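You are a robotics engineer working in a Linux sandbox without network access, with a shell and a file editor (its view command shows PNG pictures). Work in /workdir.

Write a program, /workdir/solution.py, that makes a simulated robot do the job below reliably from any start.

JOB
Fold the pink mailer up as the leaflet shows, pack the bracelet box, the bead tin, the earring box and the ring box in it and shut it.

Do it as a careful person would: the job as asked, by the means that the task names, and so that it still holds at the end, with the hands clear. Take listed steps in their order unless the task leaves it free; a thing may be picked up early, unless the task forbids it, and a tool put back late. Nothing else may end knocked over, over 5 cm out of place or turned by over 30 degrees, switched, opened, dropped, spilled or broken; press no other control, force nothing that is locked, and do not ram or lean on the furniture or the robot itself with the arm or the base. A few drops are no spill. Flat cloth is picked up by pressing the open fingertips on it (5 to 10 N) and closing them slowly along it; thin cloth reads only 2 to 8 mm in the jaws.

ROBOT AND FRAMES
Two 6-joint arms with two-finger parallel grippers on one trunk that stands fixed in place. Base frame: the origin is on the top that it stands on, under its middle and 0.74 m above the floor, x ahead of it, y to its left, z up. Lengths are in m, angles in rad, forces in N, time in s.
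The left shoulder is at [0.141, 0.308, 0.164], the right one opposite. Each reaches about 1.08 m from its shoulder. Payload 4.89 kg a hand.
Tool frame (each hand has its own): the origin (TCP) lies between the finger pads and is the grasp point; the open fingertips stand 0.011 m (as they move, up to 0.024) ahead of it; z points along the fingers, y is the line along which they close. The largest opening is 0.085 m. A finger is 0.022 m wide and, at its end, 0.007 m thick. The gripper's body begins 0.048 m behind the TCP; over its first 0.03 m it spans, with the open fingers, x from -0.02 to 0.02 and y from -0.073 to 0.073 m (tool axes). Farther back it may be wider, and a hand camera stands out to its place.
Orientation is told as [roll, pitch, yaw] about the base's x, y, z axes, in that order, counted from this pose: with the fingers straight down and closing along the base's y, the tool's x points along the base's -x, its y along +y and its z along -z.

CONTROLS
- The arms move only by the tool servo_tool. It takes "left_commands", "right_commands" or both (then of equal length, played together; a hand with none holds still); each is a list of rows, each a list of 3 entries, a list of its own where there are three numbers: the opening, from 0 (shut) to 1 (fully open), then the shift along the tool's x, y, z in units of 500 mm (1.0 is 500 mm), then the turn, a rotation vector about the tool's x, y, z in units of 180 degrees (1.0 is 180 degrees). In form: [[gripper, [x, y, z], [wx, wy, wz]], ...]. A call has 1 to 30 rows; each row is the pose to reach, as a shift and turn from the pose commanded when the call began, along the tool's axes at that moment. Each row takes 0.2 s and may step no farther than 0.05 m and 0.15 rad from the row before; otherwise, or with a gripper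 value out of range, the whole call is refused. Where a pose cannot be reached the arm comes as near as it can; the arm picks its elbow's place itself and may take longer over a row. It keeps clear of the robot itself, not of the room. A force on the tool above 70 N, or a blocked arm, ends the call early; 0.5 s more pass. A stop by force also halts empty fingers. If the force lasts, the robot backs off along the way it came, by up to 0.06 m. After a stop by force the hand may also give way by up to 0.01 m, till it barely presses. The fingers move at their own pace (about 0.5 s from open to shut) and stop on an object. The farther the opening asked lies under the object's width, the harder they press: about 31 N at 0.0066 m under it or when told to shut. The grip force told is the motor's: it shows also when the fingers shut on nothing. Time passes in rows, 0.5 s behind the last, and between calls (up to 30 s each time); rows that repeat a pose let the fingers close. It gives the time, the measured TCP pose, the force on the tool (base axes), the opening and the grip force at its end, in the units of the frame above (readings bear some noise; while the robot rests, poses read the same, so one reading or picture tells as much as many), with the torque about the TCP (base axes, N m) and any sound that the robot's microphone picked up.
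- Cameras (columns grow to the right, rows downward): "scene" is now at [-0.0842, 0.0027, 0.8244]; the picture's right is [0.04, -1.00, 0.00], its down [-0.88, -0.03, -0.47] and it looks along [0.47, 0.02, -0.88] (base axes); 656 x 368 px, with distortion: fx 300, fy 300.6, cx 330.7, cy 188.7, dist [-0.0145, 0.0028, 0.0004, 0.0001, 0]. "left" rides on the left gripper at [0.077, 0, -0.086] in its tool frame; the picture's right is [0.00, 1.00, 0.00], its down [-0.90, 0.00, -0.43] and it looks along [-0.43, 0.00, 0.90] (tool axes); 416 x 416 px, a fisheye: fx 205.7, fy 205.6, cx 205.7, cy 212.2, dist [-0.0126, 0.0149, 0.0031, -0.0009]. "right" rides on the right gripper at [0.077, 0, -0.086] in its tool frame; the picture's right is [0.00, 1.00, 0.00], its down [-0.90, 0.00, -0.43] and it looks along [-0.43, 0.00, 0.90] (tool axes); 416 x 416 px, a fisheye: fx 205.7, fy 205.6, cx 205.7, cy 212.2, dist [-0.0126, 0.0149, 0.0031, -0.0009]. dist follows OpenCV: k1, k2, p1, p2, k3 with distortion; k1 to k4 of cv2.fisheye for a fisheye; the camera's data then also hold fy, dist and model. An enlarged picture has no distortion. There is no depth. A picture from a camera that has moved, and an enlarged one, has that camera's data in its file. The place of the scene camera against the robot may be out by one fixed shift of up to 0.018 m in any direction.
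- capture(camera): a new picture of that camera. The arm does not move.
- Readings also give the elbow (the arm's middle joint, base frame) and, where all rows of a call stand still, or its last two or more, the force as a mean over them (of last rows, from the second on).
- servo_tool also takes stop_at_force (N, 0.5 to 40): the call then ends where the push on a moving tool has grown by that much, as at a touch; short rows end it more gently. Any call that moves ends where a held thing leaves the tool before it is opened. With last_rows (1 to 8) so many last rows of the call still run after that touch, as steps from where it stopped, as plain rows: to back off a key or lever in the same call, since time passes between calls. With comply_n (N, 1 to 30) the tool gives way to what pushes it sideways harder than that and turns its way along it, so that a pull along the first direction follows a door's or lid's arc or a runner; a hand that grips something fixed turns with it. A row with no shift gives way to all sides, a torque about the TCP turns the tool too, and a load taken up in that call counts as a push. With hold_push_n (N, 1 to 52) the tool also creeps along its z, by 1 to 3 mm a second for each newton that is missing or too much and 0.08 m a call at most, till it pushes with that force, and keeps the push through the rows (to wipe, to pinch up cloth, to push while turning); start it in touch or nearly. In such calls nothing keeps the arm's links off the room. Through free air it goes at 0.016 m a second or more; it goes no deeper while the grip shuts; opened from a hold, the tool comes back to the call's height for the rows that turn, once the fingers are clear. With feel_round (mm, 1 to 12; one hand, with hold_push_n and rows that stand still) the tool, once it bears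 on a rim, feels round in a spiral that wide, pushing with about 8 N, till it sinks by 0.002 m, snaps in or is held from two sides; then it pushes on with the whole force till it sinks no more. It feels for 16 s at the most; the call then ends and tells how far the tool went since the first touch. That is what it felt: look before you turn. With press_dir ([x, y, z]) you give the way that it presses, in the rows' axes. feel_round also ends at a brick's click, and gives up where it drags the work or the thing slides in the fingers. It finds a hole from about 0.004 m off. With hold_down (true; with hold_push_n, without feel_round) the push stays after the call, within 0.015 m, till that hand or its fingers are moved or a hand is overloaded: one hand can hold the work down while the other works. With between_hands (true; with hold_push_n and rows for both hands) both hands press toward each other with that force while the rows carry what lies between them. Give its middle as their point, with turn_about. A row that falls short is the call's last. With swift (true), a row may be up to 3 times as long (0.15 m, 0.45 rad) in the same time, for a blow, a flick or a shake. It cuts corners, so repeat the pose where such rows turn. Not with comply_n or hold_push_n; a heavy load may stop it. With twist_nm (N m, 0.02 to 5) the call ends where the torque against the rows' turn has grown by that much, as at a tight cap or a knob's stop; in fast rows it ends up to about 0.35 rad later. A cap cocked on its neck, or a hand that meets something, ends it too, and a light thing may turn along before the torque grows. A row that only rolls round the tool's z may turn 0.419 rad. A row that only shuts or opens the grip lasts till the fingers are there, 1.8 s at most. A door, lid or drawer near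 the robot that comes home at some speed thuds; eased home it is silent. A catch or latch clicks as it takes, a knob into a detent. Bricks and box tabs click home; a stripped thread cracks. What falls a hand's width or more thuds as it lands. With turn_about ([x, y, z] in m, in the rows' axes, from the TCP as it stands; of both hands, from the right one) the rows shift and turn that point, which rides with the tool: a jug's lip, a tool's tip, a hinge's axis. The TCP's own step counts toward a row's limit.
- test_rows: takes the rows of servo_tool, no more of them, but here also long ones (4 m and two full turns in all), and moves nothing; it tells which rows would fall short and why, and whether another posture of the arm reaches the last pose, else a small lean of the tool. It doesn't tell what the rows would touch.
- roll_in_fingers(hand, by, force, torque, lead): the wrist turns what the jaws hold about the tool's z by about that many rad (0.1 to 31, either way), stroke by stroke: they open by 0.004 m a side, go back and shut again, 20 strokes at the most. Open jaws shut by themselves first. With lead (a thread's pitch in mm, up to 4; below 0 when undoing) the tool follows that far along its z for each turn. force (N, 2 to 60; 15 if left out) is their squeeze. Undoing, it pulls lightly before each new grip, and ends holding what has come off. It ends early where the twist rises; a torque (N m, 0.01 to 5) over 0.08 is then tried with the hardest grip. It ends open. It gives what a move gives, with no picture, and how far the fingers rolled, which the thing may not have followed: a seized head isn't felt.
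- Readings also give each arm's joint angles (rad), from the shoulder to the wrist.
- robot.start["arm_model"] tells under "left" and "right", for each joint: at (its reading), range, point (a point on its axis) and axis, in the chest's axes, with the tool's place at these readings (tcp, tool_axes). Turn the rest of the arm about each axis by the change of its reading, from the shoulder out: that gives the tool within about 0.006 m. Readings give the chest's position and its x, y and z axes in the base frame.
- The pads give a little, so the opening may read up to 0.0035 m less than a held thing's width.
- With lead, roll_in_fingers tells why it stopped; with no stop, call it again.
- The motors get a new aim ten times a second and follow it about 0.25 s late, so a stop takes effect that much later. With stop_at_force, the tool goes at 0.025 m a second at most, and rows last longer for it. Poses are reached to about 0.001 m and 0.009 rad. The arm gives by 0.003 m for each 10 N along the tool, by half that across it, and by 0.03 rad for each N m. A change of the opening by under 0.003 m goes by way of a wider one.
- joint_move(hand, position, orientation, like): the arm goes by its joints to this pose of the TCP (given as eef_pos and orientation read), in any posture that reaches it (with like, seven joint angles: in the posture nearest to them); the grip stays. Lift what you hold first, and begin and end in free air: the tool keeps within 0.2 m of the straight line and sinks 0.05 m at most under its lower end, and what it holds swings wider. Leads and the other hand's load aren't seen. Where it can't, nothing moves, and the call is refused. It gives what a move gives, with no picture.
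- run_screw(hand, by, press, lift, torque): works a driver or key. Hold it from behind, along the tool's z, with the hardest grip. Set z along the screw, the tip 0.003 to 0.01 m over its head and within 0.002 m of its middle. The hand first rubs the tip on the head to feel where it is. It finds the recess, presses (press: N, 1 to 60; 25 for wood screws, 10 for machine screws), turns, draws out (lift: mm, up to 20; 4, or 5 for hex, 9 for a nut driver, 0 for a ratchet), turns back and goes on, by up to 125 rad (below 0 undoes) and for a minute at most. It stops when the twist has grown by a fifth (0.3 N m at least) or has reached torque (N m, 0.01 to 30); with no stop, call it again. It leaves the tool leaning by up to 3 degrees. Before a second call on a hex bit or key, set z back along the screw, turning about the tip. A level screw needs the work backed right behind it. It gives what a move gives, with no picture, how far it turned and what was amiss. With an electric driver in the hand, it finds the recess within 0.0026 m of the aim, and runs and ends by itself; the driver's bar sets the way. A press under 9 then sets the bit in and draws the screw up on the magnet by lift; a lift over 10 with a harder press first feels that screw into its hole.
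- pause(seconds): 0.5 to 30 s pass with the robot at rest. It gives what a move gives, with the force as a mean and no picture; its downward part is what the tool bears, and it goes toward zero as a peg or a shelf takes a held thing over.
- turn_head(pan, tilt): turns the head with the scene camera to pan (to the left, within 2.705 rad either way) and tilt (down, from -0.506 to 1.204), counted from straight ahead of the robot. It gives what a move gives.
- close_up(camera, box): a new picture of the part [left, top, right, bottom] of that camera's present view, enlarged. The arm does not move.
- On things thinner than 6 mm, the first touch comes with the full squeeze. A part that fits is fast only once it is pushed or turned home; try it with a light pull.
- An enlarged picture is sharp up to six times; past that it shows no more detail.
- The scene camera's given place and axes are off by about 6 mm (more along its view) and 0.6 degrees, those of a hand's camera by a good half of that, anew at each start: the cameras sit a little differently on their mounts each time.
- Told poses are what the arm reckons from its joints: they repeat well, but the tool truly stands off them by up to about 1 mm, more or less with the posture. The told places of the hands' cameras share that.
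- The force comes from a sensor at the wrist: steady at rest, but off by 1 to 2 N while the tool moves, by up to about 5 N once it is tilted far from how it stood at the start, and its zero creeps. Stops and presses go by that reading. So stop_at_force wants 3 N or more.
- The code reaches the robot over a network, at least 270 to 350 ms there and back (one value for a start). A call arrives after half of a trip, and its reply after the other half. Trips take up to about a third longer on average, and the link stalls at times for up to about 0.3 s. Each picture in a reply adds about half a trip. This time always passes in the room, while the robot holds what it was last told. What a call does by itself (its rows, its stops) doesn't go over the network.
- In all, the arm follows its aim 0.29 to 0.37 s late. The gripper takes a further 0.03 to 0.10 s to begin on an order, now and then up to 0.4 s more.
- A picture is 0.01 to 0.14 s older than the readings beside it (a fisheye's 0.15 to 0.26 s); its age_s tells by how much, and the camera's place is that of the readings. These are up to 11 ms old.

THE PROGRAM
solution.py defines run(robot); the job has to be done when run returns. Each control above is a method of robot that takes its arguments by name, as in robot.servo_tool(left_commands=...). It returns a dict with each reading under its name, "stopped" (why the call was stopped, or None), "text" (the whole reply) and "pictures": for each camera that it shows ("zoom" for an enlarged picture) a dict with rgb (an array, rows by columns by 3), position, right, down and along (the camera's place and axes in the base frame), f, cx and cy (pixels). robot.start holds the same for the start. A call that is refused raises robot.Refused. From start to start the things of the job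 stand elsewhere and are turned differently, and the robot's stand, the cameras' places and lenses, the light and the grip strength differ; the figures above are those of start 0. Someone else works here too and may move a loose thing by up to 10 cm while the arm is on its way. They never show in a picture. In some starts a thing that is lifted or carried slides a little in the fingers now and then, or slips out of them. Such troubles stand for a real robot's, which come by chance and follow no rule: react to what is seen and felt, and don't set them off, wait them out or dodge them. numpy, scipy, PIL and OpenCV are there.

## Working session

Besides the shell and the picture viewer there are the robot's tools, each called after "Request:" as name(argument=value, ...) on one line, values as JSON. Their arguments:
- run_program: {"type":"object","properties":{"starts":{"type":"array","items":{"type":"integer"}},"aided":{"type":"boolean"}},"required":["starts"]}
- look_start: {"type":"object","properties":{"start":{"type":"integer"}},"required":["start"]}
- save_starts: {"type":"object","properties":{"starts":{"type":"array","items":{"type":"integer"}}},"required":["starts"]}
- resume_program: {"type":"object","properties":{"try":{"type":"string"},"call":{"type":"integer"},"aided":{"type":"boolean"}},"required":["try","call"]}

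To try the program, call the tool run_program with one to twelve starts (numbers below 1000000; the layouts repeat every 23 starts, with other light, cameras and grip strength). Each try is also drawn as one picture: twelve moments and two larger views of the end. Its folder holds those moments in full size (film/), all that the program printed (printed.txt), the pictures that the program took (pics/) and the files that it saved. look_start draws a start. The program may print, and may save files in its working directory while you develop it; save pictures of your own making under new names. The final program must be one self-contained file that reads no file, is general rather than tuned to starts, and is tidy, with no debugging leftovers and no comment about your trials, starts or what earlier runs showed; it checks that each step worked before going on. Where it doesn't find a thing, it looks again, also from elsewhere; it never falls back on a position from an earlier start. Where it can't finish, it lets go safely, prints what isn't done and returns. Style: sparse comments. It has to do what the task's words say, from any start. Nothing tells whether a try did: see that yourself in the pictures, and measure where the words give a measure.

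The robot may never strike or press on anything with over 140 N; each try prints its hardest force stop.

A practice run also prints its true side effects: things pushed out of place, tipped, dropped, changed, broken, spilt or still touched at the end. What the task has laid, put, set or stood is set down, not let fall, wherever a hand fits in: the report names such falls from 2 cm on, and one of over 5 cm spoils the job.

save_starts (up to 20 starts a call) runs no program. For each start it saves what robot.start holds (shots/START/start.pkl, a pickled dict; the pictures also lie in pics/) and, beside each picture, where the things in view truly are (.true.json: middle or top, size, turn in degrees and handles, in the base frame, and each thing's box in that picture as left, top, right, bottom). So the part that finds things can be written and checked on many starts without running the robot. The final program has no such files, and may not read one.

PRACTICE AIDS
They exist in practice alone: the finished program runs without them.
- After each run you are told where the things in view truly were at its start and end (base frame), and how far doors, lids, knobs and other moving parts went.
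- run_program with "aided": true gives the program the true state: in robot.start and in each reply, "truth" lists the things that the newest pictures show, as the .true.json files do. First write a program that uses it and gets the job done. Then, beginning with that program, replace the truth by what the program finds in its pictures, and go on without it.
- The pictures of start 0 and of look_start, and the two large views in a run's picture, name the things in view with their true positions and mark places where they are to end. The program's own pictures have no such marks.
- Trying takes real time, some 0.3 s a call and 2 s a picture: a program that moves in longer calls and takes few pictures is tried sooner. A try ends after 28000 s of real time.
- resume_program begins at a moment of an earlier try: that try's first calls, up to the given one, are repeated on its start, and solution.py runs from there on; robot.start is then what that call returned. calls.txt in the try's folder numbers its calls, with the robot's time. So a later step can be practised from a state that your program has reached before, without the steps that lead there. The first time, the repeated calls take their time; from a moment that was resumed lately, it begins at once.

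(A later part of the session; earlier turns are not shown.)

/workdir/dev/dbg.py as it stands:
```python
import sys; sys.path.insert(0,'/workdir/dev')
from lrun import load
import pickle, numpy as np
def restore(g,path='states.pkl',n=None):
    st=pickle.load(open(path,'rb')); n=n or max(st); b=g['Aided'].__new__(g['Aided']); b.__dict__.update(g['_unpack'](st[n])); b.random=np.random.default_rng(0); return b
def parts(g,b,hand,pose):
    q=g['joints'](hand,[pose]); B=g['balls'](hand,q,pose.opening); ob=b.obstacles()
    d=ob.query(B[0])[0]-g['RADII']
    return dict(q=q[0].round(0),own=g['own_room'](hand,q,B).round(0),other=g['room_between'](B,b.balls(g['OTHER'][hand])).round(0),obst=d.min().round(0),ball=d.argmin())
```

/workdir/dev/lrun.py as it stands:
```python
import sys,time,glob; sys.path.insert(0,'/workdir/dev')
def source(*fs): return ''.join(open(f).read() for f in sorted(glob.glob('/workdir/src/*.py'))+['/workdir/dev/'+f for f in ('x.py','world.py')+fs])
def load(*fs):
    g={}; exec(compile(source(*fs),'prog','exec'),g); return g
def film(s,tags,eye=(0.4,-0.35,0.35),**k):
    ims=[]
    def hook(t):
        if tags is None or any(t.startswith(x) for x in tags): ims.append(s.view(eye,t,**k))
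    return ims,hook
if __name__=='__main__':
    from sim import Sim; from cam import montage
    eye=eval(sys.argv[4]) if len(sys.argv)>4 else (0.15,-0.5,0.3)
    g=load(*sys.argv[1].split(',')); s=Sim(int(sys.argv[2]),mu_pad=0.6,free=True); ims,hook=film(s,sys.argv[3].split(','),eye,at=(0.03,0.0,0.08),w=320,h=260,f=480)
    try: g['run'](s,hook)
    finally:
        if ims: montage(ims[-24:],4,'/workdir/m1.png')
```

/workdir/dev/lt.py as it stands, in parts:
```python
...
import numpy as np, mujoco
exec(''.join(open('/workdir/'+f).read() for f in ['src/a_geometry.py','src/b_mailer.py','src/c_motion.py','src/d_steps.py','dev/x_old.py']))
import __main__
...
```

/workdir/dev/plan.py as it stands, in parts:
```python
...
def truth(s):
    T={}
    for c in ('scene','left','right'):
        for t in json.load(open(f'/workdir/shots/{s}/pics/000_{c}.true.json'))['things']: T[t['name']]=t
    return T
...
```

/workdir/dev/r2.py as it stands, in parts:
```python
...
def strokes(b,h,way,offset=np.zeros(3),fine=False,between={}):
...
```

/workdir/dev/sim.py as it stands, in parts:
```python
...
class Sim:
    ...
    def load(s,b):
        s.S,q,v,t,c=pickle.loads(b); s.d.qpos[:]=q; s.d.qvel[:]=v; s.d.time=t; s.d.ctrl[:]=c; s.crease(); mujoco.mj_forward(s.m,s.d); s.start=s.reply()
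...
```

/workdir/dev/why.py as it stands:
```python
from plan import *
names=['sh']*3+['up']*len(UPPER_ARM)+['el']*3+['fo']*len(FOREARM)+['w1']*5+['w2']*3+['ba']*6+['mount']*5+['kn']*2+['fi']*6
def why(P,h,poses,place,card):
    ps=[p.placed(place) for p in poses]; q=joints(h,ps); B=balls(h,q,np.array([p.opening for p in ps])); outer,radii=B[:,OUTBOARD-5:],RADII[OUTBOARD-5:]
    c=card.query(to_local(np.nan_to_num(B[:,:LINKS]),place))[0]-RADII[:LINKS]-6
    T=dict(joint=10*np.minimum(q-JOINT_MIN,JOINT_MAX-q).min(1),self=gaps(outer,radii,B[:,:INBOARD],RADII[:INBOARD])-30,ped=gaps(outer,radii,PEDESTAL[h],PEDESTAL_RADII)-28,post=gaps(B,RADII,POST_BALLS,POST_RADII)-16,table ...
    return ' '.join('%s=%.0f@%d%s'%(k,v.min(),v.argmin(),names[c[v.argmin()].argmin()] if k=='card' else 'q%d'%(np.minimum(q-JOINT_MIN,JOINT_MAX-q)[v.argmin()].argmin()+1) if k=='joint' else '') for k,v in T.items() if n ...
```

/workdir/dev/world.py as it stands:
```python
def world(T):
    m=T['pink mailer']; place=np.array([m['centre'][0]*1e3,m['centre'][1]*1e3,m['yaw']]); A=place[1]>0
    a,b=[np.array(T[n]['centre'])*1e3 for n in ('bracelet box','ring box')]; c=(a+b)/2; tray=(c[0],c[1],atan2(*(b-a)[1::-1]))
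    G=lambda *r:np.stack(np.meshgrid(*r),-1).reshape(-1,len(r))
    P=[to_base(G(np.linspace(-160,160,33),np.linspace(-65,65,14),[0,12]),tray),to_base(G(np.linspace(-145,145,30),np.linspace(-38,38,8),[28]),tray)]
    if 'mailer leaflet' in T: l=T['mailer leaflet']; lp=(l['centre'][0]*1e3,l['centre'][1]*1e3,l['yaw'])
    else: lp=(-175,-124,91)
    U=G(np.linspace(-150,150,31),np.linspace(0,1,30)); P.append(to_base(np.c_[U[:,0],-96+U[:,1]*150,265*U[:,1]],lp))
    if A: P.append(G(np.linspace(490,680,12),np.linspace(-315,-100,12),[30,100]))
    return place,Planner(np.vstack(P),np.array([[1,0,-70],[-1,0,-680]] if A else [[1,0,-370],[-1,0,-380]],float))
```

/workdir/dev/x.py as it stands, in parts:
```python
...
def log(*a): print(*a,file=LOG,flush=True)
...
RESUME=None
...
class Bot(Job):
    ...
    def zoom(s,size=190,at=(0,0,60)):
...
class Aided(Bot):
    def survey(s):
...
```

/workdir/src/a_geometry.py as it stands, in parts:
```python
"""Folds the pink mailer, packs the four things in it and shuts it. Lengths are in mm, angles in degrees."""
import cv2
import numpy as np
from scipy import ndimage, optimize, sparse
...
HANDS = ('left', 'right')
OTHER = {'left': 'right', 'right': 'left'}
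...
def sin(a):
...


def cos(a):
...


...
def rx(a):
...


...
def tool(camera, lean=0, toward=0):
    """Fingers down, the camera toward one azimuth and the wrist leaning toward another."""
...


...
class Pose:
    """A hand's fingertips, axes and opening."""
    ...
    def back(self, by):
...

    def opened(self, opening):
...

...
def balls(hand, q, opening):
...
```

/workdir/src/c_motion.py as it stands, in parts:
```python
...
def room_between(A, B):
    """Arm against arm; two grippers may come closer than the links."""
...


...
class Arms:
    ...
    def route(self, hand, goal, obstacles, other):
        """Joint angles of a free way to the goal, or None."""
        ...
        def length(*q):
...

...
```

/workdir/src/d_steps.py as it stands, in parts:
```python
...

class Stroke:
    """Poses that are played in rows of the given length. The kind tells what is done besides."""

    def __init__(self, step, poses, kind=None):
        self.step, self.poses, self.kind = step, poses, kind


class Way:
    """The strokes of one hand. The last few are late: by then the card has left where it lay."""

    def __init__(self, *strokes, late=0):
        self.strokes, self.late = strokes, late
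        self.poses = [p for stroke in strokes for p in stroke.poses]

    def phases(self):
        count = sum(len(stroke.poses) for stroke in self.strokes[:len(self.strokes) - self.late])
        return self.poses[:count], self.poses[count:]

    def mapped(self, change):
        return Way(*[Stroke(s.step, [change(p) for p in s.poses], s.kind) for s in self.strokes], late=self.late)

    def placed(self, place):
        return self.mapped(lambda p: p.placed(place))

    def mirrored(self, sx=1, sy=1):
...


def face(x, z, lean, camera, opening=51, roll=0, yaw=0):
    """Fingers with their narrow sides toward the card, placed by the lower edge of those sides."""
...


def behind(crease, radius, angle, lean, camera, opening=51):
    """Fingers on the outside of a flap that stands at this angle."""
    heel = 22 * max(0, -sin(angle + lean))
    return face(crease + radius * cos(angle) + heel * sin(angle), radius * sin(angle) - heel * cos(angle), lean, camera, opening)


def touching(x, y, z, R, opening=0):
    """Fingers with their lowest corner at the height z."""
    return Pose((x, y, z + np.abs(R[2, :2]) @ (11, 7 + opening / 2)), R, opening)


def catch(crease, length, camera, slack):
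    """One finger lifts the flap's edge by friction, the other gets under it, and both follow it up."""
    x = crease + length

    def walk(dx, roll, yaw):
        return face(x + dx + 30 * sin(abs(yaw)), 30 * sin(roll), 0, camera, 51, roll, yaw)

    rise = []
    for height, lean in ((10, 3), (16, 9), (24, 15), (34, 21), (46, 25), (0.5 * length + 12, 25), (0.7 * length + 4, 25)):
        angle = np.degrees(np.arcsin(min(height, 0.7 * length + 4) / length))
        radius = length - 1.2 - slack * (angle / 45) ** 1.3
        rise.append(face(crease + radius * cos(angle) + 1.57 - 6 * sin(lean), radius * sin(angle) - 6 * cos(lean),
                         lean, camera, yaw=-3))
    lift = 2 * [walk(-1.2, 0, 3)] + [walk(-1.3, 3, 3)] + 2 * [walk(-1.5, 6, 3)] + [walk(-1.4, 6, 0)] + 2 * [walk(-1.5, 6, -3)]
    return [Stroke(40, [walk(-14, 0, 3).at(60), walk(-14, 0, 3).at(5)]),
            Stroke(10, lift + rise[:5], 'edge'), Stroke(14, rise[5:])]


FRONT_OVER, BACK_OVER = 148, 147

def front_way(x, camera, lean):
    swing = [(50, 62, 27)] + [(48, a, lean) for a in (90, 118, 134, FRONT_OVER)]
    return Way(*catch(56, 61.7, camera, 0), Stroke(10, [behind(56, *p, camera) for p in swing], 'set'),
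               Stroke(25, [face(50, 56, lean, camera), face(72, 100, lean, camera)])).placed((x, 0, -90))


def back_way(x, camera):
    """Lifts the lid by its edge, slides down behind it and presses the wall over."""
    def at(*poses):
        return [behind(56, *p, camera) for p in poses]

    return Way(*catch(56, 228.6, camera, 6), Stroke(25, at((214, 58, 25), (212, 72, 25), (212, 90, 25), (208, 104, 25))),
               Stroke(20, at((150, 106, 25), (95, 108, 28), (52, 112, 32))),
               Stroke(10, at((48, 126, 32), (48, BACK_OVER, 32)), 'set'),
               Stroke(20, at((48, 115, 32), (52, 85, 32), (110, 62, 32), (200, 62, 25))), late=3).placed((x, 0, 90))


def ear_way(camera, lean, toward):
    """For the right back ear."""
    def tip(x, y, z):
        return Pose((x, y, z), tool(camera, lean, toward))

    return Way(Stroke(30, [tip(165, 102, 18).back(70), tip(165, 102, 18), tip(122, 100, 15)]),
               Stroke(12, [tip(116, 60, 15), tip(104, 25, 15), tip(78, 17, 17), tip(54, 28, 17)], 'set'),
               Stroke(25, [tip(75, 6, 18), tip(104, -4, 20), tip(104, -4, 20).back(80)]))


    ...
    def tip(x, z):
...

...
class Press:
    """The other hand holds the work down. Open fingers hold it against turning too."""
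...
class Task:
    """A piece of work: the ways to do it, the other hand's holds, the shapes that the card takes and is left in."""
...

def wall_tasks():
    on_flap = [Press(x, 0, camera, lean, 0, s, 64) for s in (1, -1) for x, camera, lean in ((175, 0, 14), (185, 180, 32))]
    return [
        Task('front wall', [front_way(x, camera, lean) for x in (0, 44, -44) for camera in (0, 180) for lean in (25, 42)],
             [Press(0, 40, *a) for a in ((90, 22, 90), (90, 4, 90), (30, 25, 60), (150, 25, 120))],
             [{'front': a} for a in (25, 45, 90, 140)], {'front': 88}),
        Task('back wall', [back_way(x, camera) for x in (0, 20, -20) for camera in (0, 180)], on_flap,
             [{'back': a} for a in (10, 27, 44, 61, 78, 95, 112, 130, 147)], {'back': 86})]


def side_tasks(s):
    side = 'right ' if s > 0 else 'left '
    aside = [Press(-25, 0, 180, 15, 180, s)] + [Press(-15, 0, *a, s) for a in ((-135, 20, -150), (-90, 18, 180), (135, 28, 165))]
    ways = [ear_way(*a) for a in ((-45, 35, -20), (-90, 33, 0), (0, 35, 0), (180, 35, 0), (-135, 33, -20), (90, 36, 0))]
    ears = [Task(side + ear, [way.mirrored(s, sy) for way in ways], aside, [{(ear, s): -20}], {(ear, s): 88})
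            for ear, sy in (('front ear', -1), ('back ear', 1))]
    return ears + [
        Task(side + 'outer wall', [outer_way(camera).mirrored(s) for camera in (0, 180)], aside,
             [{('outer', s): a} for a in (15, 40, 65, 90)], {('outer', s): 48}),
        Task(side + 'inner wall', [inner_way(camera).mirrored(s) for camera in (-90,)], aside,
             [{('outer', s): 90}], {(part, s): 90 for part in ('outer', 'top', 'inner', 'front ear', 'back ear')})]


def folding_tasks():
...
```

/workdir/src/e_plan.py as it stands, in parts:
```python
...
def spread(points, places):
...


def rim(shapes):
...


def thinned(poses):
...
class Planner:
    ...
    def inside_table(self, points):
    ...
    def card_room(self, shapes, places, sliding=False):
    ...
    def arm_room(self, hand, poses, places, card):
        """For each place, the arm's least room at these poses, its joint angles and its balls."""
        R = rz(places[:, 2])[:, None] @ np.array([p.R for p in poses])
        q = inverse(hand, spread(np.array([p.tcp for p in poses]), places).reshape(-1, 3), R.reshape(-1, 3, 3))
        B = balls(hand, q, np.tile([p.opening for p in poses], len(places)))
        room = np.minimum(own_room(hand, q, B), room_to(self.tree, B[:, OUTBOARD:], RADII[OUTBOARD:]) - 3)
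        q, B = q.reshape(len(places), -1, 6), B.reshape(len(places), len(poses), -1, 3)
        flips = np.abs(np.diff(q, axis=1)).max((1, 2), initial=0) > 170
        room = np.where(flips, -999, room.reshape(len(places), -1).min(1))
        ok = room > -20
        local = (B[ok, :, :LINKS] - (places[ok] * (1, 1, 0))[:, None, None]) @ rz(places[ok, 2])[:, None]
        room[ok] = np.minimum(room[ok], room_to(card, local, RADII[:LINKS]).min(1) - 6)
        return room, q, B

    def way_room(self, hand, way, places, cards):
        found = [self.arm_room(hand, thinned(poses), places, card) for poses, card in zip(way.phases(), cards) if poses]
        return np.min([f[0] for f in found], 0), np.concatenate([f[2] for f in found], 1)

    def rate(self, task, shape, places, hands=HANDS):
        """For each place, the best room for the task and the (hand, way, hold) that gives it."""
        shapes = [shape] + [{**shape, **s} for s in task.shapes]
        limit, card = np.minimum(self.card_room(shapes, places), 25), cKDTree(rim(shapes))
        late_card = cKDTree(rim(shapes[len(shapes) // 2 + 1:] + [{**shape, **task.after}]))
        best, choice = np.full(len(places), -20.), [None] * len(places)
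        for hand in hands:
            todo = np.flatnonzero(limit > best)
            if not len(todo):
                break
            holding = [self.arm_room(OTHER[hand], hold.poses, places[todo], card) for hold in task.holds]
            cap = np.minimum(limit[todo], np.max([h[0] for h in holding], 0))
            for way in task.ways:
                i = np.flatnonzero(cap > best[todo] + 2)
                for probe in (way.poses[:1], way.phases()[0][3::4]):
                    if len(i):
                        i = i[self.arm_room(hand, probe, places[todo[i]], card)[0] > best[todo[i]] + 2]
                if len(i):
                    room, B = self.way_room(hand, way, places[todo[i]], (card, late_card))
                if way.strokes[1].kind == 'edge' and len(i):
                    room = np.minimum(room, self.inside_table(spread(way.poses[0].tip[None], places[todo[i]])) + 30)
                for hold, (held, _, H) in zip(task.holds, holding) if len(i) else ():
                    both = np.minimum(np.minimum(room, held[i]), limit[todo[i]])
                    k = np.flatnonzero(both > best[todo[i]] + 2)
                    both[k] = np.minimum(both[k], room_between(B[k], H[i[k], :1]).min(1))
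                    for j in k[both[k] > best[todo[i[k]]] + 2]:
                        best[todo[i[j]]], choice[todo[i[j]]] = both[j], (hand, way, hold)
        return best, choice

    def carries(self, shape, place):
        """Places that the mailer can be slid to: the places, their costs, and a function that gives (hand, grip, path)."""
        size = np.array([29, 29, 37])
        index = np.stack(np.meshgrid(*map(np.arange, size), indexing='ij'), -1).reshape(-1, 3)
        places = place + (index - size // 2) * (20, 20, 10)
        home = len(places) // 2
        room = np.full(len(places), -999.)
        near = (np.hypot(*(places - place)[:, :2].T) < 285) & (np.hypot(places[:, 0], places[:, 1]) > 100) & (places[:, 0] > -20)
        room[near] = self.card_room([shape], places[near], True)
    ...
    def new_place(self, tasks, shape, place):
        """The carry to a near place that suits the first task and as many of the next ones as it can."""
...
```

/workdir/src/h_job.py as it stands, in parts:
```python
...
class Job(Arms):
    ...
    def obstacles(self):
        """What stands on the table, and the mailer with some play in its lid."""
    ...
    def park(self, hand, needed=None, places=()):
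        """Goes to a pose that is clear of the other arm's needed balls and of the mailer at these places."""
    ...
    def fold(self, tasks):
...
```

```bash
cd /workdir && python3 - <<'EOF'
def between(s,a,b,new):
    i=s.index(a); j=s.index(b,i); return s[:i]+new+s[j:]
p='src/d_steps.py'; s=open(p).read()
s=between(s,'class Stroke:','    def placed(','''class Stroke:
    """Poses that are played in rows of the given length. The kind tells what is done besides.
    During: the part of the task's shapes that the card goes through meanwhile."""

    def __init__(self, step, poses, kind=None, during=(0, None)):
        self.step, self.poses, self.kind, self.during = step, poses, kind, during


class Way:
    """The strokes of one hand."""

    def __init__(self, *strokes):
        self.strokes = strokes
        self.poses = [p for stroke in strokes for p in stroke.poses]

    def mapped(self, change):
        return Way(*[Stroke(s.step, [change(p) for p in s.poses], s.kind, s.during) for s in self.strokes])

''')
s=between(s,'def behind(','def touching(','''def against(point, normal, R, opening=0):
    """Fingers that touch a plane at this point, with the edge or corner that gets there first."""
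    side = np.clip(8 * np.asarray(normal) @ R[:, :2], -1, 1)
    return Pose(point + R[:, :2] @ (side * (11, 7 + opening / 2)), R, opening)


def behind(crease, radius, angle, lean, camera, opening=51, aside=0, sway=0):
    """Fingers on the outside of a flap that stands at this angle."""
    return against((crease + radius * cos(angle), aside, radius * sin(angle)), (sin(angle), 0, -cos(angle)),
                   rx(-sway) @ tool(camera, lean, 0), opening)


''')
s=s.replace('''walk(-14, 0, 3).at(5)]),
            Stroke(10, lift + rise[:5], 'edge'), Stroke(14, rise[5:])]''','''walk(-14, 0, 3).at(5)], None, (0, 1)),
            Stroke(10, lift + rise[:5], 'edge', (0, 2)), Stroke(14, rise[5:], None, (1, 4))]''')
s=between(s,'def back_way(','def ear_way(','''def back_way(x, camera, lean, aside, sway):
    """Lifts the lid by its edge, slides down behind it and presses the wall over."""
    def at(*poses):
        return [behind(56, r, a, lean, camera, 0, x - aside, -sway) for r, a in poses]

    swing = [behind(56, r, a, 25, camera) for r, a in ((214, 58), (212, 72), (212, 90), (208, 104))]
    return Way(*catch(56, 228.6, camera, 6), Stroke(20, swing[:2], None, (3, 6)), Stroke(25, swing[2:], None, (5, 8)),
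               Stroke(20, [behind(56, 150, 106, 25, camera, 0)] + at((95, 108), (52, 112)), None, (6, 8)),
               Stroke(10, at((48, 126), (46, BACK_OVER)), 'set', (7, 10)),
               Stroke(20, at((48, 115), (52, 85), (110, 62), (190, 58)), None, (5, 7))).placed((x, 0, 90))


''')
s=s.replace("[back_way(x, camera) for x in (0, 20, -20) for camera in (0, 180)], on_flap,","backs, on_flap,")
s=s.replace("    return [\n        Task('front wall'","""    backs = [back_way(s * x, camera, lean, s * aside, s * sway) for x, aside, sway in ((0, 0, 0), (20, 55, 0), (20, 55, 15))
             for s in ((1, -1) if x else (1,)) for camera, lean in ((0, 30), (180, 42))]
    return [\n        Task('front wall'""")
s=s.replace("(10, 27, 44, 61, 78, 95, 112, 130, 147)","(12, 28, 45, 62, 82, 98, 114, 130, 147)")
open(p,'w').write(s)
p='src/e_plan.py'; s=open(p).read()
s=between(s,'    def way_room(','    def carries(','''    def rate(self, task, shape, places, hands=HANDS):
        """For each place, the best room for the task and the (hand, way, hold) that gives it."""
        shapes = [shape] + [{**shape, **s} for s in task.shapes]
        card = functools.cache(lambda *during: cKDTree(rim(shapes[slice(*during)])))
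        limit = np.minimum(self.card_room(shapes, places), 25)
        best, choice = np.full(len(places), -20.), [None] * len(places)
        for hand in hands:
            todo = np.flatnonzero(limit > best)
            if not len(todo):
                break
            holding = [self.arm_room(OTHER[hand], hold.poses, places[todo], card(0, None)) for hold in task.holds]
            cap = np.minimum(limit[todo], np.max([h[0] for h in holding], 0))
            for way in task.ways:
                room, B = cap.copy(), []
                if way.strokes[1].kind == 'edge':
                    room = np.minimum(room, self.inside_table(spread(way.poses[0].tip[None], places[todo])) + 30)
                i = np.flatnonzero(room > best[todo] + 2)
                for stroke in sorted(way.strokes, key=lambda s: len(s.poses)):
                    if len(i):
                        found = self.arm_room(hand, thinned(stroke.poses), places[todo[i]], card(*stroke.during))
                        room[i] = np.minimum(room[i], found[0])
                        keep = room[i] > best[todo[i]] + 2
                        i, B = i[keep], [b[keep] for b in B + [found[2]]]
                for hold, (held, _, H) in zip(task.holds, holding) if len(i) else ():
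                    both = np.minimum(room[i], held[i])
                    for part in B:
                        k = np.flatnonzero(both > best[todo[i]] + 2)
                        both[k] = np.minimum(both[k], room_between(part[k], H[i[k], :1]).min(1))
                    for k in np.flatnonzero(both > best[todo[i]] + 2):
                        best[todo[i[k]]], choice[todo[i[k]]] = both[k], (hand, way, hold)
        return best, choice

''')
s=s.replace('''        flips = np.abs(np.diff(q, axis=1)).max((1, 2), initial=0) > 170
        room = np.where(flips, -999, room.reshape(len(places), -1).min(1))
''','''        room = room.reshape(len(places), -1).min(1)
''')
s=s.replace("keep = room[i] > best[todo[i]] + 2\n                        i, B = i[keep], [b[keep] for b in B + [found[2]]]","""roll = np.column_stack([roll, found[1][..., 5]])
                        keep = (room[i] > best[todo[i]] + 2) & (np.ptp(roll, axis=1) < 200)
                        i, roll, B = i[keep], roll[keep], [b[keep] for b in B + [found[2]]]""")
s=s.replace("                for stroke in sorted(way","                roll = np.zeros((len(i), 0))\n                for stroke in sorted(way")
open(p,'w').write(s)
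p='src/a_geometry.py'; s=open(p).read()
s=s.replace('import cv2\n','import functools\n\nimport cv2\n'); open(p,'w').write(s)
EOF
(N=2 dev/py dev/plan.py 12 6 0 13 1 3 5 9 10 > /tmp/p1.txt 2>&1 &); N=2 dev/py dev/plan.py 7 18 2 17 11 15 20 21 > /tmp/p2.txt 2>&1; sleep 20; cat /tmp/p1.txt /tmp/p2.txt
```

```text
12 [ 247 -132   93] fw:l51(24)
    carry l 4->[ 307 -152   93] bw:r30(12) 23s
6 [ 98 136 -87] shove l->[ 95 187 -87] fw:l40(1)
    carry r 10->[ 155  227 -157] bw:r01(17) 72s
0 [ 221 -152  120] fw:l01(0)
    carry l 13->[ 241 -172    0] bw:l21(16) 33s
13 [ 44 156 -96] shove r->[ 46 183 -96] fw:l40(6)
    carry r 8->[ 146  223 -156] bw:r01(13) 14s
1 [  56  175 -106] fw:l40(-3)
    carry r 8->[ 196  215 -156] bw:r00(14) 13s
7 [ 43 153 -78] shove r->[ 30 211 -78] fw:l42(13) FAILED found no place for the back wall 5s
18 [ 78 163 -60] shove l->[ 51 208 -60] fw:l02(9)
    carry r 16->[ 192  248 -170] bw:r01(10) 13s
2 [ 246 -152   81] fw:l02(25)
    carry l 10->[ 286 -212   -9] bw:l00(16) 23s
17 [  71  172 -111] fw:l40(-16)
    carry r 7->[ 151  232 -161] bw:r01(11) 9s
11 [ 94 168 -83] shove l->[ 90 195 -83] fw:l40(4)
    carry r 9->[ 170  215 -163] bw:r01(22) 50s
15 [ 74 153 -85] shove l->[ 70 196 -85] fw:l40(8)
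    carry r 9->[ 130  216 -155] bw:r01(10) 12s
20 [ 85 157 -73] shove l->[ 67 214 -73] fw:l42(12)
    carry r 10->[ 147  234 -153] bw:r01(9) 13s
21 [ 73 159 -81] shove l->[ 66 202 -81] fw:l40(7)
    carry r 11->[ 146  222 -161] bw:r00(4) 12s
```

```bash
cd /workdir && tail -9 /tmp/p1.txt; cat >> dev/why.py <<'EOF'
def explain(P,task,shape,place,hands=HANDS,top=3):
    shapes=[shape]+[{**shape,**s} for s in task.shapes]; card=functools.cache(lambda *d:cKDTree(rim(shapes[slice(*d)]))); pl=np.array(place,float)
    print(task.name,pl.round(),'card',P.card_room(shapes,pl[None]).round(),'rate',P.rate(task,shape,pl[None])[0].round())
    for h in hands:
        r=[min(P.arm_room(h,s.poses,pl[None],card(*s.during))[0][0] for s in w.strokes) for w in task.ways]
        for i in np.argsort(r)[::-1][:top]: print('  ',h,'way',i,'%.0f'%r[i],'|'.join(why(P,h,s.poses,pl,card(*s.during)) for s in task.ways[i].strokes))
        print('     holds by other',['%.0f %s'%(P.arm_room(OTHER[h],x.poses,pl[None],card(0,None))[0][0],why(P,OTHER[h],x.poses,pl,card(0,None))) for x in task.holds])
EOF
cat > /tmp/a.py <<'EOF'
from why import *
T=folding_tasks()
for s,pl in ((17,None),(1,None),(6,(95,187,-87)),(0,None)):
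    place,P=world(truth(s)); explain(P,T[0],{},pl or place,['left'],2)
place,P=world(truth(7))
for pl in ((150,225,-157),(200,240,-170),(212,211,102),(230,220,100)): explain(P,T[1],{'front':88},pl,['left' if pl[2]>0 else 'right'],2)
EOF
dev/py /tmp/a.py
```

```text
    carry r 10->[ 155  227 -157] bw:r01(17) 72s
0 [ 221 -152  120] fw:l01(0)
    carry l 13->[ 241 -172    0] bw:l21(16) 33s
13 [ 44 156 -96] shove r->[ 46 183 -96] fw:l40(6)
    carry r 8->[ 146  223 -156] bw:r01(13) 14s
1 [  56  175 -106] fw:l40(-3)
    carry r 8->[ 196  215 -156] bw:r00(14) 13s
3 [ 41 151 -83] shove r->[ 34 202 -83] fw:l42(14)
    carry r 10->[ 174  222 -153] bw:r40(11) 12s
front wall [  71.  172. -111.] card [7.] rate [-16.]
   left way 4 -16 self=14@1|self=-16@6 ped=-4@6||self=3@4|
   left way 5 -16 self=14@1|self=-16@6 ped=-4@6||self=3@4|
     holds by other ['62 ', '20 ', '42 ', '62 ']
front wall [  56.  175. -106.] card [5.] rate [-4.]
   left way 4 -4 |self=-4@6 ped=11@6|||
   left way 5 -4 |self=-4@6 ped=11@6|||
     holds by other ['62 ', '13 post=13@0', '40 ', '62 ']
front wall [ 95. 187. -87.] card [1.] rate [1.]
   left way 4 5 post=13@1|self=5@6 post=13@0|||
   left way 5 5 post=13@1|self=5@6 post=13@0|||
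     holds by other ['62 ', '61 ', '62 ', '-42 joint=-42@0q6']
front wall [ 221. -152.  120.] card [76.] rate [1.]
   left way 11 62 ||||
   left way 10 62 ||||
     holds by other ['-75 joint=-63@0q3 self=-75@0 ped=-65@0', '1 self=1@0', '-28 joint=11@0q3 self=-28@0 ped=-13@0', '-999 joint=nan@1q1 self=nan@1 ped=nan@1 post=nan@1 table=nan@1 card=6@1el']
back wall [ 150.  225. -157.] card [14.] rate [-11.]
   right way 6 -10 things=-10@1|things=-10@8|||||post=3@1|
   right way 7 -10 things=-10@1|things=-10@8||||||
     holds by other ['12 card=12@0w1', '17 ', '-49 things=12@0 card=-49@1sh', '-53 things=2@1 card=-53@1sh']
back wall [ 200.  240. -170.] card [9.] rate [-13.]
   right way 2 -12 things=-9@1|things=-12@2||||||
   right way 6 -12 things=-9@1|things=-12@2||||post=12@2|post=-2@1|post=11@0
     holds by other ['-20 self=-20@0 ped=-9@0', '26 ', '-18 things=-15@0 card=-18@1sh', '-28 things=-28@0 card=-20@1sh']
back wall [212. 211. 102.] card [12.] rate [-18.]
   left way 4 -18 |||||card=1@2w1||card=-18@0w1
   left way 0 -31 |self=14@6||||self=-13@2 ped=0@2|joint=7@1q3 self=-31@1 ped=-18@1|self=-16@0 ped=-3@0
     holds by other ['-53 post=-53@1', '-999 joint=nan@0q2 self=nan@0 ped=nan@0 post=nan@0 table=nan@0 card=-7@0el', '44 ', '25 ']
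back wall [230. 220. 100.] card [23.] rate [-15.]
   left way 4 -15 |self=5@6||||card=13@2w1|self=7@1|card=-15@0w1
   left way 9 -21 |self=5@6||||post=-1@2|post=5@0|post=-21@2 card=-31@0w1
     holds by other ['-999 joint=nan@1q2 self=nan@1 ped=nan@1 post=nan@1 table=nan@1 card=13@1el', '-999 joint=nan@0q2 self=nan@0 ped=nan@0 post=nan@0 table=nan@0 card=13@0el', '48 ', '28 ']
```

```bash
cd /workdir && pkill -f plan.py; python3 - <<'EOF'
def between(s,a,b,new):
    i=s.index(a); j=s.index(b,i); return s[:i]+new+s[j:]
p='src/d_steps.py'; s=open(p).read()
s=s.replace("at((48, 115), (52, 85), (110, 62), (190, 58))","at((54, 88), (110, 62), (190, 58))")
s=between(s,'def front_way(','def back_way(','''def front_way(x, camera):
    swing = [behind(56, 48, a, 25, camera) for a in (62, 90, 118, 134, FRONT_OVER)]
    return Way(*catch(56, 61.7, camera, 0), Stroke(10, swing, 'set'),
               Stroke(25, [face(50, 56, 25, camera), face(72, 100, 25, camera)])).placed((x, 0, -90))


''')
s=between(s,'def wall_tasks(','def side_tasks(','''def wall_tasks():
    on_flap = [Press(x, 0, camera, lean, 0, s, 64) for s in (1, -1) for x, camera, lean in ((175, 0, 14), (185, 180, 32))]
    on_base = [Press(0, 40, *a) for a in ((90, 22, 90), (90, 4, 90), (30, 25, 60), (150, 25, 120), (-90, 22, 90))]
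    fronts = [front_way(x, camera).mirrored(s) for x in (0, 44, -44) for camera in (0, 180) for s in (1, -1)]
    backs = [back_way(x, camera, lean, aside, sway).mirrored(s) for x, aside, sway in ((0, 0, 0), (20, 55, 0), (-20, -55, -15))
             for camera, lean in ((0, 30), (180, 42)) for s in (1, -1)]
    return [Task('front wall', fronts, on_base + on_flap, [{'front': a} for a in (12, 28, 45, 90, 140)], {'front': 88}),
            Task('back wall', backs, on_flap, [{'back': a} for a in (12, 28, 45, 62, 82, 98, 114, 130, 147)], {'back': 86})]


''')
open(p,'w').write(s)
EOF
(dev/py dev/plan.py 12 6 0 13 1 3 5 9 10 4 8 > /tmp/p1.txt 2>&1 &); timeout 560 dev/py dev/plan.py 7 18 2 17 11 15 20 21 14 16 19 22 > /tmp/p2.txt 2>&1; cat /tmp/p1.txt /tmp/p2.txt
```

```text
12 [ 247 -132   93] fw:r05(25)
    carry l 4->[ 307 -152   93] bw:r60(12) rfe:l01(13) rbe:l01(13) lfe:r20(11)
    carry l 3->[ 287 -152  113] lbe:r40(14) low:r00(14) liw:r01(14) row:l01(11) riw:l01(8) 38s
6 [ 98 136 -87] shove l->[ 94 195 -87] fw:l90(9)
    carry r 11->[ 174  235 -157] bw:r01(17)
    carry r 7->[  94  155 -187] rfe:l01(13) rbe:l11(7) lfe:r13(23) lbe:r13(23) low:r13(23) liw:r03(5)
    carry l 3->[ 134  155 -177] row:l01(16) riw:l01(15) 113s
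0 [ 221 -152  120] fw:l07(25)
    carry l 4->[ 281 -172   90] bw:r60(11) rfe:l01(12) rbe:l01(12)
    carry l 4->[ 281 -152  120] lfe:r00(15) lbe:r10(15) low:r00(15) liw:r01(15) row:l01(10) riw:l01(12) 55s
13 [ 44 156 -96] shove r->[ 47 191 -96] fw:l90(14)
    carry r 8->[ 147  231 -156] bw:r01(12) rfe:l10(2)
    carry r 9->[ 307  251 -116] rbe:r00(13) lfe:l00(12) lbe:l00(10) low:l00(10) liw:l00(7) row:r00(13) riw:r00(9) 36s
1 [  56  175 -106] fw:l90(4)
    carry r 8->[ 196  215 -156] bw:r00(14)
    carry r 6->[  96  175 -186] rfe:l01(13) rbe:l11(11) lfe:r03(9) lbe:r13(9) low:r13(9) liw:r03(9)
    carry l 3->[ 136  155 -176] row:l01(15) riw:l01(15) 43s
3 [ 41 151 -83] shove r->[ 34 202 -83] fw:l42(15)
    carry r 10->[ 174  222 -153] bw:r50(11) rfe:l20(5)
    carry r 8->[ 294  242 -113] rbe:r00(22) lfe:l40(22) lbe:l20(11) low:l00(18) liw:l03(16) row:r00(22) riw:r00(9) 36s
5 [ 96 150 -95] shove l->[ 99 185 -95] fw:l90(12)
    carry r 8->[ 139  225 -155] bw:r01(14) rfe:l20(3)
    carry r 9->[ 299  245 -115] rbe:r10(25) lfe:l20(25) lbe:l00(12) low:l00(25) liw:l03(25) row:r00(25) riw:r00(9) 31s
9 [ 45 180 -87] shove r->[ 43 199 -87] fw:l42(13)
    carry r 9->[ 143  219 -157] bw:r01(14) rfe:l20(2)
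    carry r 9->[ 303  279 -117] rbe:r20(19) lfe:l03(18) lbe:l23(17) low:l03(17) liw:l03(16) row:r00(19)
    carry r 3->[303 259 -97] riw:r03(16) 63s
7 [ 43 153 -78] shove r->[ 30 211 -78] fw:l12(13)
    carry l 18->[190 211  92] bw:l82(1)
    carry r 9->[ 70 131 162] rfe:l03(12) rbe:l13(12) lfe:r03(25) lbe:r43(10) low:r13(25) liw:r03(11)
    carry l 4->[130 111 172] row:l01(15) riw:l01(15) 35s
18 [ 78 163 -60] shove l->[ 47 214 -60] fw:l02(9)
    carry l 18->[268 174  90] bw:l52(8)
    carry r 10->[ 88 154 170] rfe:l01(12) rbe:l11(12) lfe:r03(20) lbe:r13(20) low:r13(20) liw:r03(20)
    carry l 3->[128 154 180] row:l01(13) riw:l01(15) 52s
2 [ 246 -152   81] fw:l02(25)
    carry l 10->[ 286 -212   -9] bw:l00(16) rfe:r03(16) rbe:r03(16)
    carry l 13->[ 286 -212  111] lfe:r10(16) lbe:r40(5) low:r00(15) liw:r00(9) row:l01(14) riw:l01(14) 44s
17 [  71  172 -111] fw:l90(2)
    carry r 7->[ 151  232 -161] bw:r01(11)
    carry r 8->[ 291  252 -111] rfe:r40(15) rbe:r00(22) lfe:l40(25) lbe:l00(25) low:l00(23) liw:l03(25) row:r00(22) riw:r00(7) 23s
11 [ 94 168 -83] shove l->[ 89 203 -83] fw:l90(10)
    carry r 10->[ 169  203 -163] bw:r00(14)
    carry r 9->[ 289  263 -113] rfe:r00(17) rbe:r10(17) lfe:l03(17) lbe:l03(17) low:l03(17) liw:l03(17) row:r00(17)
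    carry l 3->[289 243 -93] riw:r03(22) 50s
15 [ 74 153 -85] shove l->[ 69 204 -85] fw:l90(11)
    carry r 9->[ 129  224 -155] bw:r01(11)
    carry r 4->[  89  164 -185] rfe:l01(13) rbe:l11(9) lfe:r03(21) lbe:r13(22) low:r13(22) liw:r03(5)
    carry l 3->[ 129  164 -175] row:l01(16) riw:l01(15) 43s
20 [ 85 157 -73] shove l->[ 65 222 -73] fw:l92(12)
    carry l 17->[265 162  87] bw:l52(12)
    carry r 12->[ 45 162 167] rfe:l03(12) rbe:l11(7) lfe:r03(25) lbe:r13(25) low:r03(25) liw:r03(6)
    carry l 6->[145 162 187] row:l01(16) riw:l01(15) 40s
21 [ 73 159 -81] shove l->[ 64 210 -81] fw:l92(13)
    carry r 10->[ 144  230 -161] bw:r01(6)
    carry r 9->[ 284  270 -111] rfe:r00(15) rbe:r12(16) lfe:l03(15) lbe:l03(15) low:l03(15) liw:l03(15) row:r00(15)
    carry l 3->[ 284  230 -101] riw:r03(25) 42s
14 [ 221 -121   57] fw:l03(25)
    carry l 5->[ 281 -141   97] bw:r60(10) rfe:l01(12) rbe:l01(12) lfe:r50(7)
    carry l 3->[ 281 -161  117] lbe:r40(17) low:r00(17) liw:r01(15) row:l01(12) riw:l01(12) 35s
16 [ 237 -131  103] fw:r05(25)
    carry l 4->[ 297 -151   93] bw:r60(10) rfe:l01(13) rbe:l01(13) lfe:r50(5)
    carry l 3->[ 277 -151  113] lbe:r40(8) low:r00(24) liw:r03(24) row:l01(11) riw:l01(5) 31s
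19 [ 217 -123   87] fw:l00(25)
    carry l 5->[ 297 -183   87] bw:r60(12) rfe:l01(12) rbe:l01(12)
    carry l 4->[ 277 -183  117] lfe:r00(21) lbe:r40(21) low:r00(21) liw:r03(21) row:l01(9) riw:l01(14) 30s
22 [ 217 -175   79] fw:l02(24)
    carry l 5->[ 297 -175   89] bw:r60(13) rfe:l01(12) rbe:l01(12)
    carry l 4->[ 277 -155  119] lfe:r00(20) lbe:r40(20) low:r00(20) liw:r03(20) row:l01(9) riw:l01(12) 39s
```

```bash
cd /workdir; cat /tmp/p1.txt | tail -8; pgrep -f plan.py; cat > dev/r1.py <<'EOF'
def script(b):
    if not RESUME: b.survey()
    tasks=folding_tasks()
    while b.step<len(tasks):
        log('==',tasks[b.step].name); b.fold(tasks[b.step:]); b.step+=1; b.keep()
    b.park('left'); b.park('right'); b.zoom(150)
EOF
for s in 12 13; do mkdir -p /tmp/l$s; (AT=/tmp/l$s /workdir/dev/py /workdir/dev/lrun.py r1.py $s none >/dev/null 2>/tmp/l$s/err.txt &) ; done; sleep 110; grep -v "feel_edge\|hold_down\|travel\|feel_table" /tmp/l12/log.txt | cut -c1-170;  cat /tmp/l*/err.txt
```

```text
    carry l 10->[ 71 139 168] rfe:l01(11) rbe:l11(11) lfe:r03(25) lbe:r13(25) low:r13(25) liw:r03(16)
    carry l 4->[131 139 178] row:l01(15) riw:l01(15) 65s
4 [ 216 -151   66] fw:l92(25)
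    carry l 8->[ 216 -171   -4] bw:l41(20) rfe:l03(13) rbe:l13(13)
    carry l 13->[ 276 -171  116] lfe:r10(22) lbe:r40(19) low:r00(22) liw:r03(22) row:l01(12) riw:l01(12) 42s
8 [ 234 -122   89] fw:l00(25)
    carry l 13->[ 274 -222  -11] bw:l01(25) rfe:r03(8) rbe:r13(11)
    carry l 7->[ 294 -242  -71] lfe:l00(10) lbe:l00(10) low:l00(10) liw:l00(9) row:r00(10) riw:r00(9) 48s
== front wall
6 follow t14/2 [0 0 1 0]  | r[   0.6 -116.3    5. ] F[0. 0. 0.] w51
15 follow t27/4 [0 3 1 -1]  | r[  -0.6 -103.7   35.3] F[-0. -0. -0.] w51
16 follow t28/4 [0 3 1 -1]  | r[  -0.6 -102.3   36.5] F[-0. -0. -0.] w51
17 follow t31/4 [0 3 1 -1]  | r[  0.  -23.4  21.2] F[-0. -0. -0.] w51
19 follow t34/4 [0 3 1 -1]  | r[  0.  -80.3  95.7] F[-0. -0. -0.] w51
20 let_go t35/5 [0 3 1 -1]  | l[198.   -0.   94.8] F[-0.  0.  0.] w64
   place [ 243.6 -132.1   92.1]
== back wall
24 take_wall t45/27 [0 0 1 0]  | l[  0.  -57.   28.9] F[-0. -0.  0.] w34
25 take_wall t46/27 [0 0 1 0]  | l[  0.  -57.   28.9] F[-0. -0.  0.] w0
FAILED the left hand missed the front wall
```

```bash
cd /workdir && head -16 /tmp/l12/log.txt | cut -c1-170; grep -v "feel_edge\|hold_down\|travel\|feel_table" /tmp/l13/log.txt | cut -c1-170; sed -n 27,68p dev/sim.py | cut -c1-260
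```

```text
== front wall
1 travel t4/1 [0 0 1 0]  | l[198.   -0.   94.8] F[0. 0. 0.] w64
3 travel t10/1 [0 0 1 0]  | r[   0.6 -116.3   60. ] F[0. 0. 0.] w51
4 hold_down t11/2 [0 0 1 0]  | l[176.7  -0.    9.5] F[0. 0. 0.] w64
5 hold_down t13/2 [0 0 1 0]  | l[175.9  -0.    3.8] F[ 0.1 -0.  25.6] w65
6 follow t14/2 [0 0 1 0]  | r[   0.6 -116.3    5. ] F[0. 0. 0.] w51
7 feel_table t15/2 [0 0 1 0]  | r[   0.6 -116.2    1.5] F[-0.  -0.   8.6] w51
8 feel_edge t17/2 [0 0 1 0]  | r[   0.6 -134.3    0.3] F[0. 0. 0.] w51
9 feel_edge t18/2 [0 0 1 0]  | r[   0.6 -133.3    0.3] F[0. 0. 0.] w51
10 feel_edge t19/3 [0 0 1 0]  | r[   0.6 -132.3    0.3] F[0. 0. 0.] w51
11 feel_edge t20/3 [0 0 1 0]  | r[   0.6 -131.3    0.3] F[0. 0. 0.] w51
12 feel_edge t21/3 [0 0 1 0]  | r[   0.6 -130.3    0.3] F[-0.  -0.4  0. ] w51
13 feel_edge t22/3 [-0 1 1 -0]  | r[   0.5 -129.5    0.3] F[-0.5 -1.3 -0. ] w51
14 feel_edge t23/3 [0 2 1 -1]  | r[   0.5 -128.5    0.3] F[-0.6 -1.5 -0. ] w51
15 follow t27/4 [0 3 1 -1]  | r[  -0.6 -103.7   35.3] F[-0. -0. -0.] w51
16 follow t28/4 [0 3 1 -1]  | r[  -0.6 -102.3   36.5] F[-0. -0. -0.] w51
== front wall
4 follow t11/1 [0 0 1 0]  | r[115.   63.   11.3] F[0. 0. 0.] w0
6 follow t13/2 [0 0 1 0]  | r[152.   63.   12.3] F[-0.  0.  0.] w0
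7 follow t15/2 [-33 -2 1 1]  | r[106.1  63.    6.2] F[0.3 0.  0. ] w0
8 follow t17/2 [-33 -2 1 1]  | r[110.  103.1  68.5] F[0. 0. 0.] w0
   place [ 45.6 188.9 -95.1]
14 follow t30/5 [0 -0 1 0]  | l[  44.6 -116.3    5. ] F[0. 0. 0.] w51
22 follow t42/6 [0 1 2 0]1 fw=46 | l[  43.4 -105.5   35.4] F[ 0.1 -2.1 -0.2] w51
23 follow t43/7 [0 1 2 0]2 bw=2 | l[  43.4 -104.1   36.6] F[ 0.1 -2.  -0.2] w51
24 follow t46/7 [0 2 1 0] bw=0 fw=146 lfe=-5 rfe=-5 | l[ 43.9 -25.7  22.8] F[-0.1 -3.5  5.3] w51
26 follow t49/8 [0 2 1 0] fw=87 lfe=-0 rfe=-0 | l[ 44.  -81.8  95.7] F[ 0. -0. -0.] w51
27 let_go t51/8 [0 2 1 0]  | r[-0.  75.6 92.2] F[-0. -0.  0.] w0
   place [ 47.2 188.3 -94.6]
== back wall
FAILED no free way for the right arm
def xml(things,mu_pad,mu_card,mu_table):
    m=things['pink mailer']; assets=''
    def body(name):
        nonlocal assets
        n,par,P,piv,ax,L=[p for p in PAN if p[0]==name][0]
        V=[(x/1e3,y/1e3,z/1e3) for x,y in P for z in (-T/2,T/2)]
        assets+='<mesh name="%s" vertex="%s"/>'%(n,' '.join('%g %g %g'%v for v in V))
        g='<geom name="%s" type="mesh" mesh="%s" density="260" friction="%g" contype="1" conaffinity="7" rgba="1 .6 .7 1"/>'%(n,n,mu_card)
        kids=''.join(body(p[0]) for p in PAN if p[1]==name)
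        if par is None: return '<body name="base" pos="%g %g %g" euler="0 0 %g"><joint type="free" armature="0"/>%s%s</body>'%(*m['centre'][:2],T/2e3,m['yaw'],g,kids)
        k=0.13/167*L
        return '<body name="%s"><joint name="%s" pos="%g %g 0" axis="%g %g 0" stiffness="%g" damping="%g" armature="2e-5" frictionloss="%g" range="-60 178"/>%s%s</body>'%(n,n,piv[0]/1e3,piv[1]/1e3,*ax,k,k*0.02,k*0.02,g,kids)
    B=body('base'); G=''; A=''
    for h in HANDS:
        c='contype="2" conaffinity="5" friction="%g" rgba=".3 .3 .33 1" mass="0.001"'%0.6
        F=''
        for s in (1,-1):
            F+=f'''<body name="{h}f{s}"><inertial pos="0 0 0" mass="0.1" diaginertia="1e-4 1e-4 1e-4"/><joint name="{h}f{s}" type="slide" axis="0 {s} 0" damping="150" range="0 0.0426"/><joint name="{h}z{s}" type="slide" axis="0 0 1" damping="10"/>
<geom name="{h} pad{s}" type="box" pos="0 {s*.0035} {-.01875}" size=".011 .0035 .01875" contype="2" conaffinity="5" friction="{mu_pad}" priority="1" rgba=".7 .7 .7 1" mass=".001"/>
<geom name="{h} back{s}" type="box" pos="0 {s*.010} -.022" size=".0075 .003 .016" {c}/>
<geom name="{h} heel{s}" type="box" pos="0 {s*.0165} -.046" size=".0135 .0155 .008" {c}/></body>
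<body name="{h}i{s}" pos="0 {s*.0127} -.059"><inertial pos="0 0 0" mass="0.05" diaginertia="1e-3 1e-3 1e-3"/><joint name="{h}i{s}" axis="{-s} 0 0"/><geom name="{h} inner{s}" type="box" pos="0 0 .019" size=".0195 .006 .024" {c}/></body>
<body name="{h}o{s}"><inertial pos="0 0 0" mass="0.05" diaginertia="1e-3 1e-3 1e-3"/><joint name="{h}oy{s}" type="slide" axis="0 {s} 0"/><joint name="{h}oz{s}" type="slide" axis="0 0 1"/><joint name="{h}o{s}" axis="{s} 0 0"/><geom name="{h} outer{s}" type="box
            A+=f'<position name="{h}f{s}" joint="{h}f{s}" kp="9400" forcerange="-31 31"/>'
        G+=f'''<body name="{h}" gravcomp="1"><inertial pos="0 0 0" mass="2" diaginertia=".02 .02 .02"/><joint name="{h}" type="free"/>
<geom name="{h} palm" type="box" pos="0 0 -.07" size=".016 .02 .022" {c}/><geom name="{h} palm2" type="box" pos="0 0 -.082" size=".018 .042 .014" {c}/>
<geom name="{h} body" type="cylinder" pos="0 0 -.14" size=".0378 .05" {c}/><geom name="{h} wrist" type="cylinder" pos="0 0 -.24" size=".042 .055" {c}/>
<geom name="{h} box" type="box" pos="-.044 0 -.096" size=".011 .017 .019" {c}/><geom name="{h} cam" type="box" pos=".082 0 -.096" euler="0 -25.5 0" size=".013 .013 .013" {c}/>
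<geom name="{h} stalk" type="capsule" fromto=".035 0 -.118 .07 0 -.103" size=".006" {c}/>{F}</body>'''
    I=''
    for n,s in ITEMS.items():
        if n in things:
            t=things[n]; g='type="cylinder" size="%g %g"'%(s[0]/2,s[2]/2) if 'tin' in n else 'type="box" size="%g %g %g"'%tuple(np.array(s)/2)
            I+='<body name="%s" pos="%g %g %g" euler="0 0 %g"><freejoint/><geom name="%s" %s mass="0.03" friction="0.6" contype="4" conaffinity="7" rgba=".3 .5 .9 1"/></body>'%(n,*t['centre'][:2],s[2]/2,t['yaw'],n,g)
    return f'''<mujoco><option timestep="0.001" integrator="implicitfast" cone="elliptic" impratio="5"><flag multiccd="enable"/></option>
<default><geom solref="0.004 1" solimp="0.95 0.99 0.0005"/></default><asset>{assets}</asset><worldbody>
<geom name="table" type="plane" size="2 2 .1" friction="{mu_table}" contype="4" conaffinity="7" rgba=".5 .65 .55 1"/>
<geom name="post" type="cylinder" pos="0 0 .4" size=".02 .4" contype="4" conaffinity="3" rgba=".3 .3 .5 1"/>
<geom name="foot" type="cylinder" pos="0 0 .03" size=".047 .015" contype="4" conaffinity="3" rgba=".6 .6 .6 1"/>
<geom name="lb" type="cylinder" pos=".06 .42 .1" size=".07 .1" contype="4" conaffinity="3" rgba=".4 .4 .4 1"/>
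<geom name="rb" type="cylinder" pos=".06 -.42 .1" size=".07 .1" contype="4" conaffinity="3" rgba=".4 .4 .4 1"/>
{B}{I}{G}</worldbody><equality>{eqs()}</equality><actuator>{A}</actuator></mujoco>'''
```

```bash
cd /workdir && sed -i 's/cone="elliptic" impratio="5"/cone="elliptic" impratio="5" noslip_iterations="4"/' dev/sim.py; (AT=/tmp/l12 /workdir/dev/py /workdir/dev/lrun.py r1.py 12 none >/dev/null 2>/tmp/l12/err.txt &); cat > /tmp/a.py <<'EOF'
from dbg import *
g=load(); b=restore(g,'/tmp/l13/states.pkl'); T=g['folding_tasks'](); print(b.place,b.shape)
h,grip,path=b.planner.new_place(T[1:],b.shape,b.place); goal=grip.at(88).placed(b.place).opened(34).back(70); print(h,g['GRIPS'].index(grip))
print(parts(g,b,h,b.aim[h])); print(parts(g,b,h,goal)); o=g['OTHER'][h]; print(b.aim[o].tip,parts(g,b,o,b.aim[o]))
for p in g['PARKS']: print(b.route(o,p.mirrored(1,-1),b.obstacles(),b.balls(h)))
EOF
tail -5 /tmp/l13/log.txt | cut -c1-150; dev/py /tmp/a.py
```

```text
   place [ 47.2 188.3 -94.6]
== back wall
28 travel t55/22 [0 0 1 0]  | l[  5.9 404.6 420. ] F[ 0. -0. -0.] w51
29 travel t57/23 [0 0 1 0]  | l[-144.4  402.5  380. ] F[ 0. -0. -0.] w51
FAILED no free way for the right arm
[ 47.2 188.3 -94.6] {'front': 88}
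right 2
{'q': array([  62.,   23.,   98.,  112.,   70., -114.]), 'own': array([62.]), 'other': array([-6.]), 'obst': np.float64(45.0), 'ball': np.int64(2)}
{'q': array([85., 45., 58., 81., 92.,  0.]), 'own': array([9.]), 'other': array([-100.]), 'obst': np.float64(33.0), 'ball': np.int64(42)}
[460. 300. 380.] {'q': array([ -2., -12.,  93.,  81.,  90.,  -2.]), 'own': array([62.]), 'other': array([-6.]), 'obst': np.float64(62.0), 'ball': np.int64(2)}
None
None
[array([ -2. , -12.4,  93. ,  80.6,  90. ,  -2. ]), array([ -2. , -12.3,  92.5,  80.2,  90. ,  -2. ])]
[array([ -2. , -12.4,  93. ,  80.6,  90. ,  -2. ]), array([18.3, -3.3, 78.9, 75.6, 90. , 18.3])]
```

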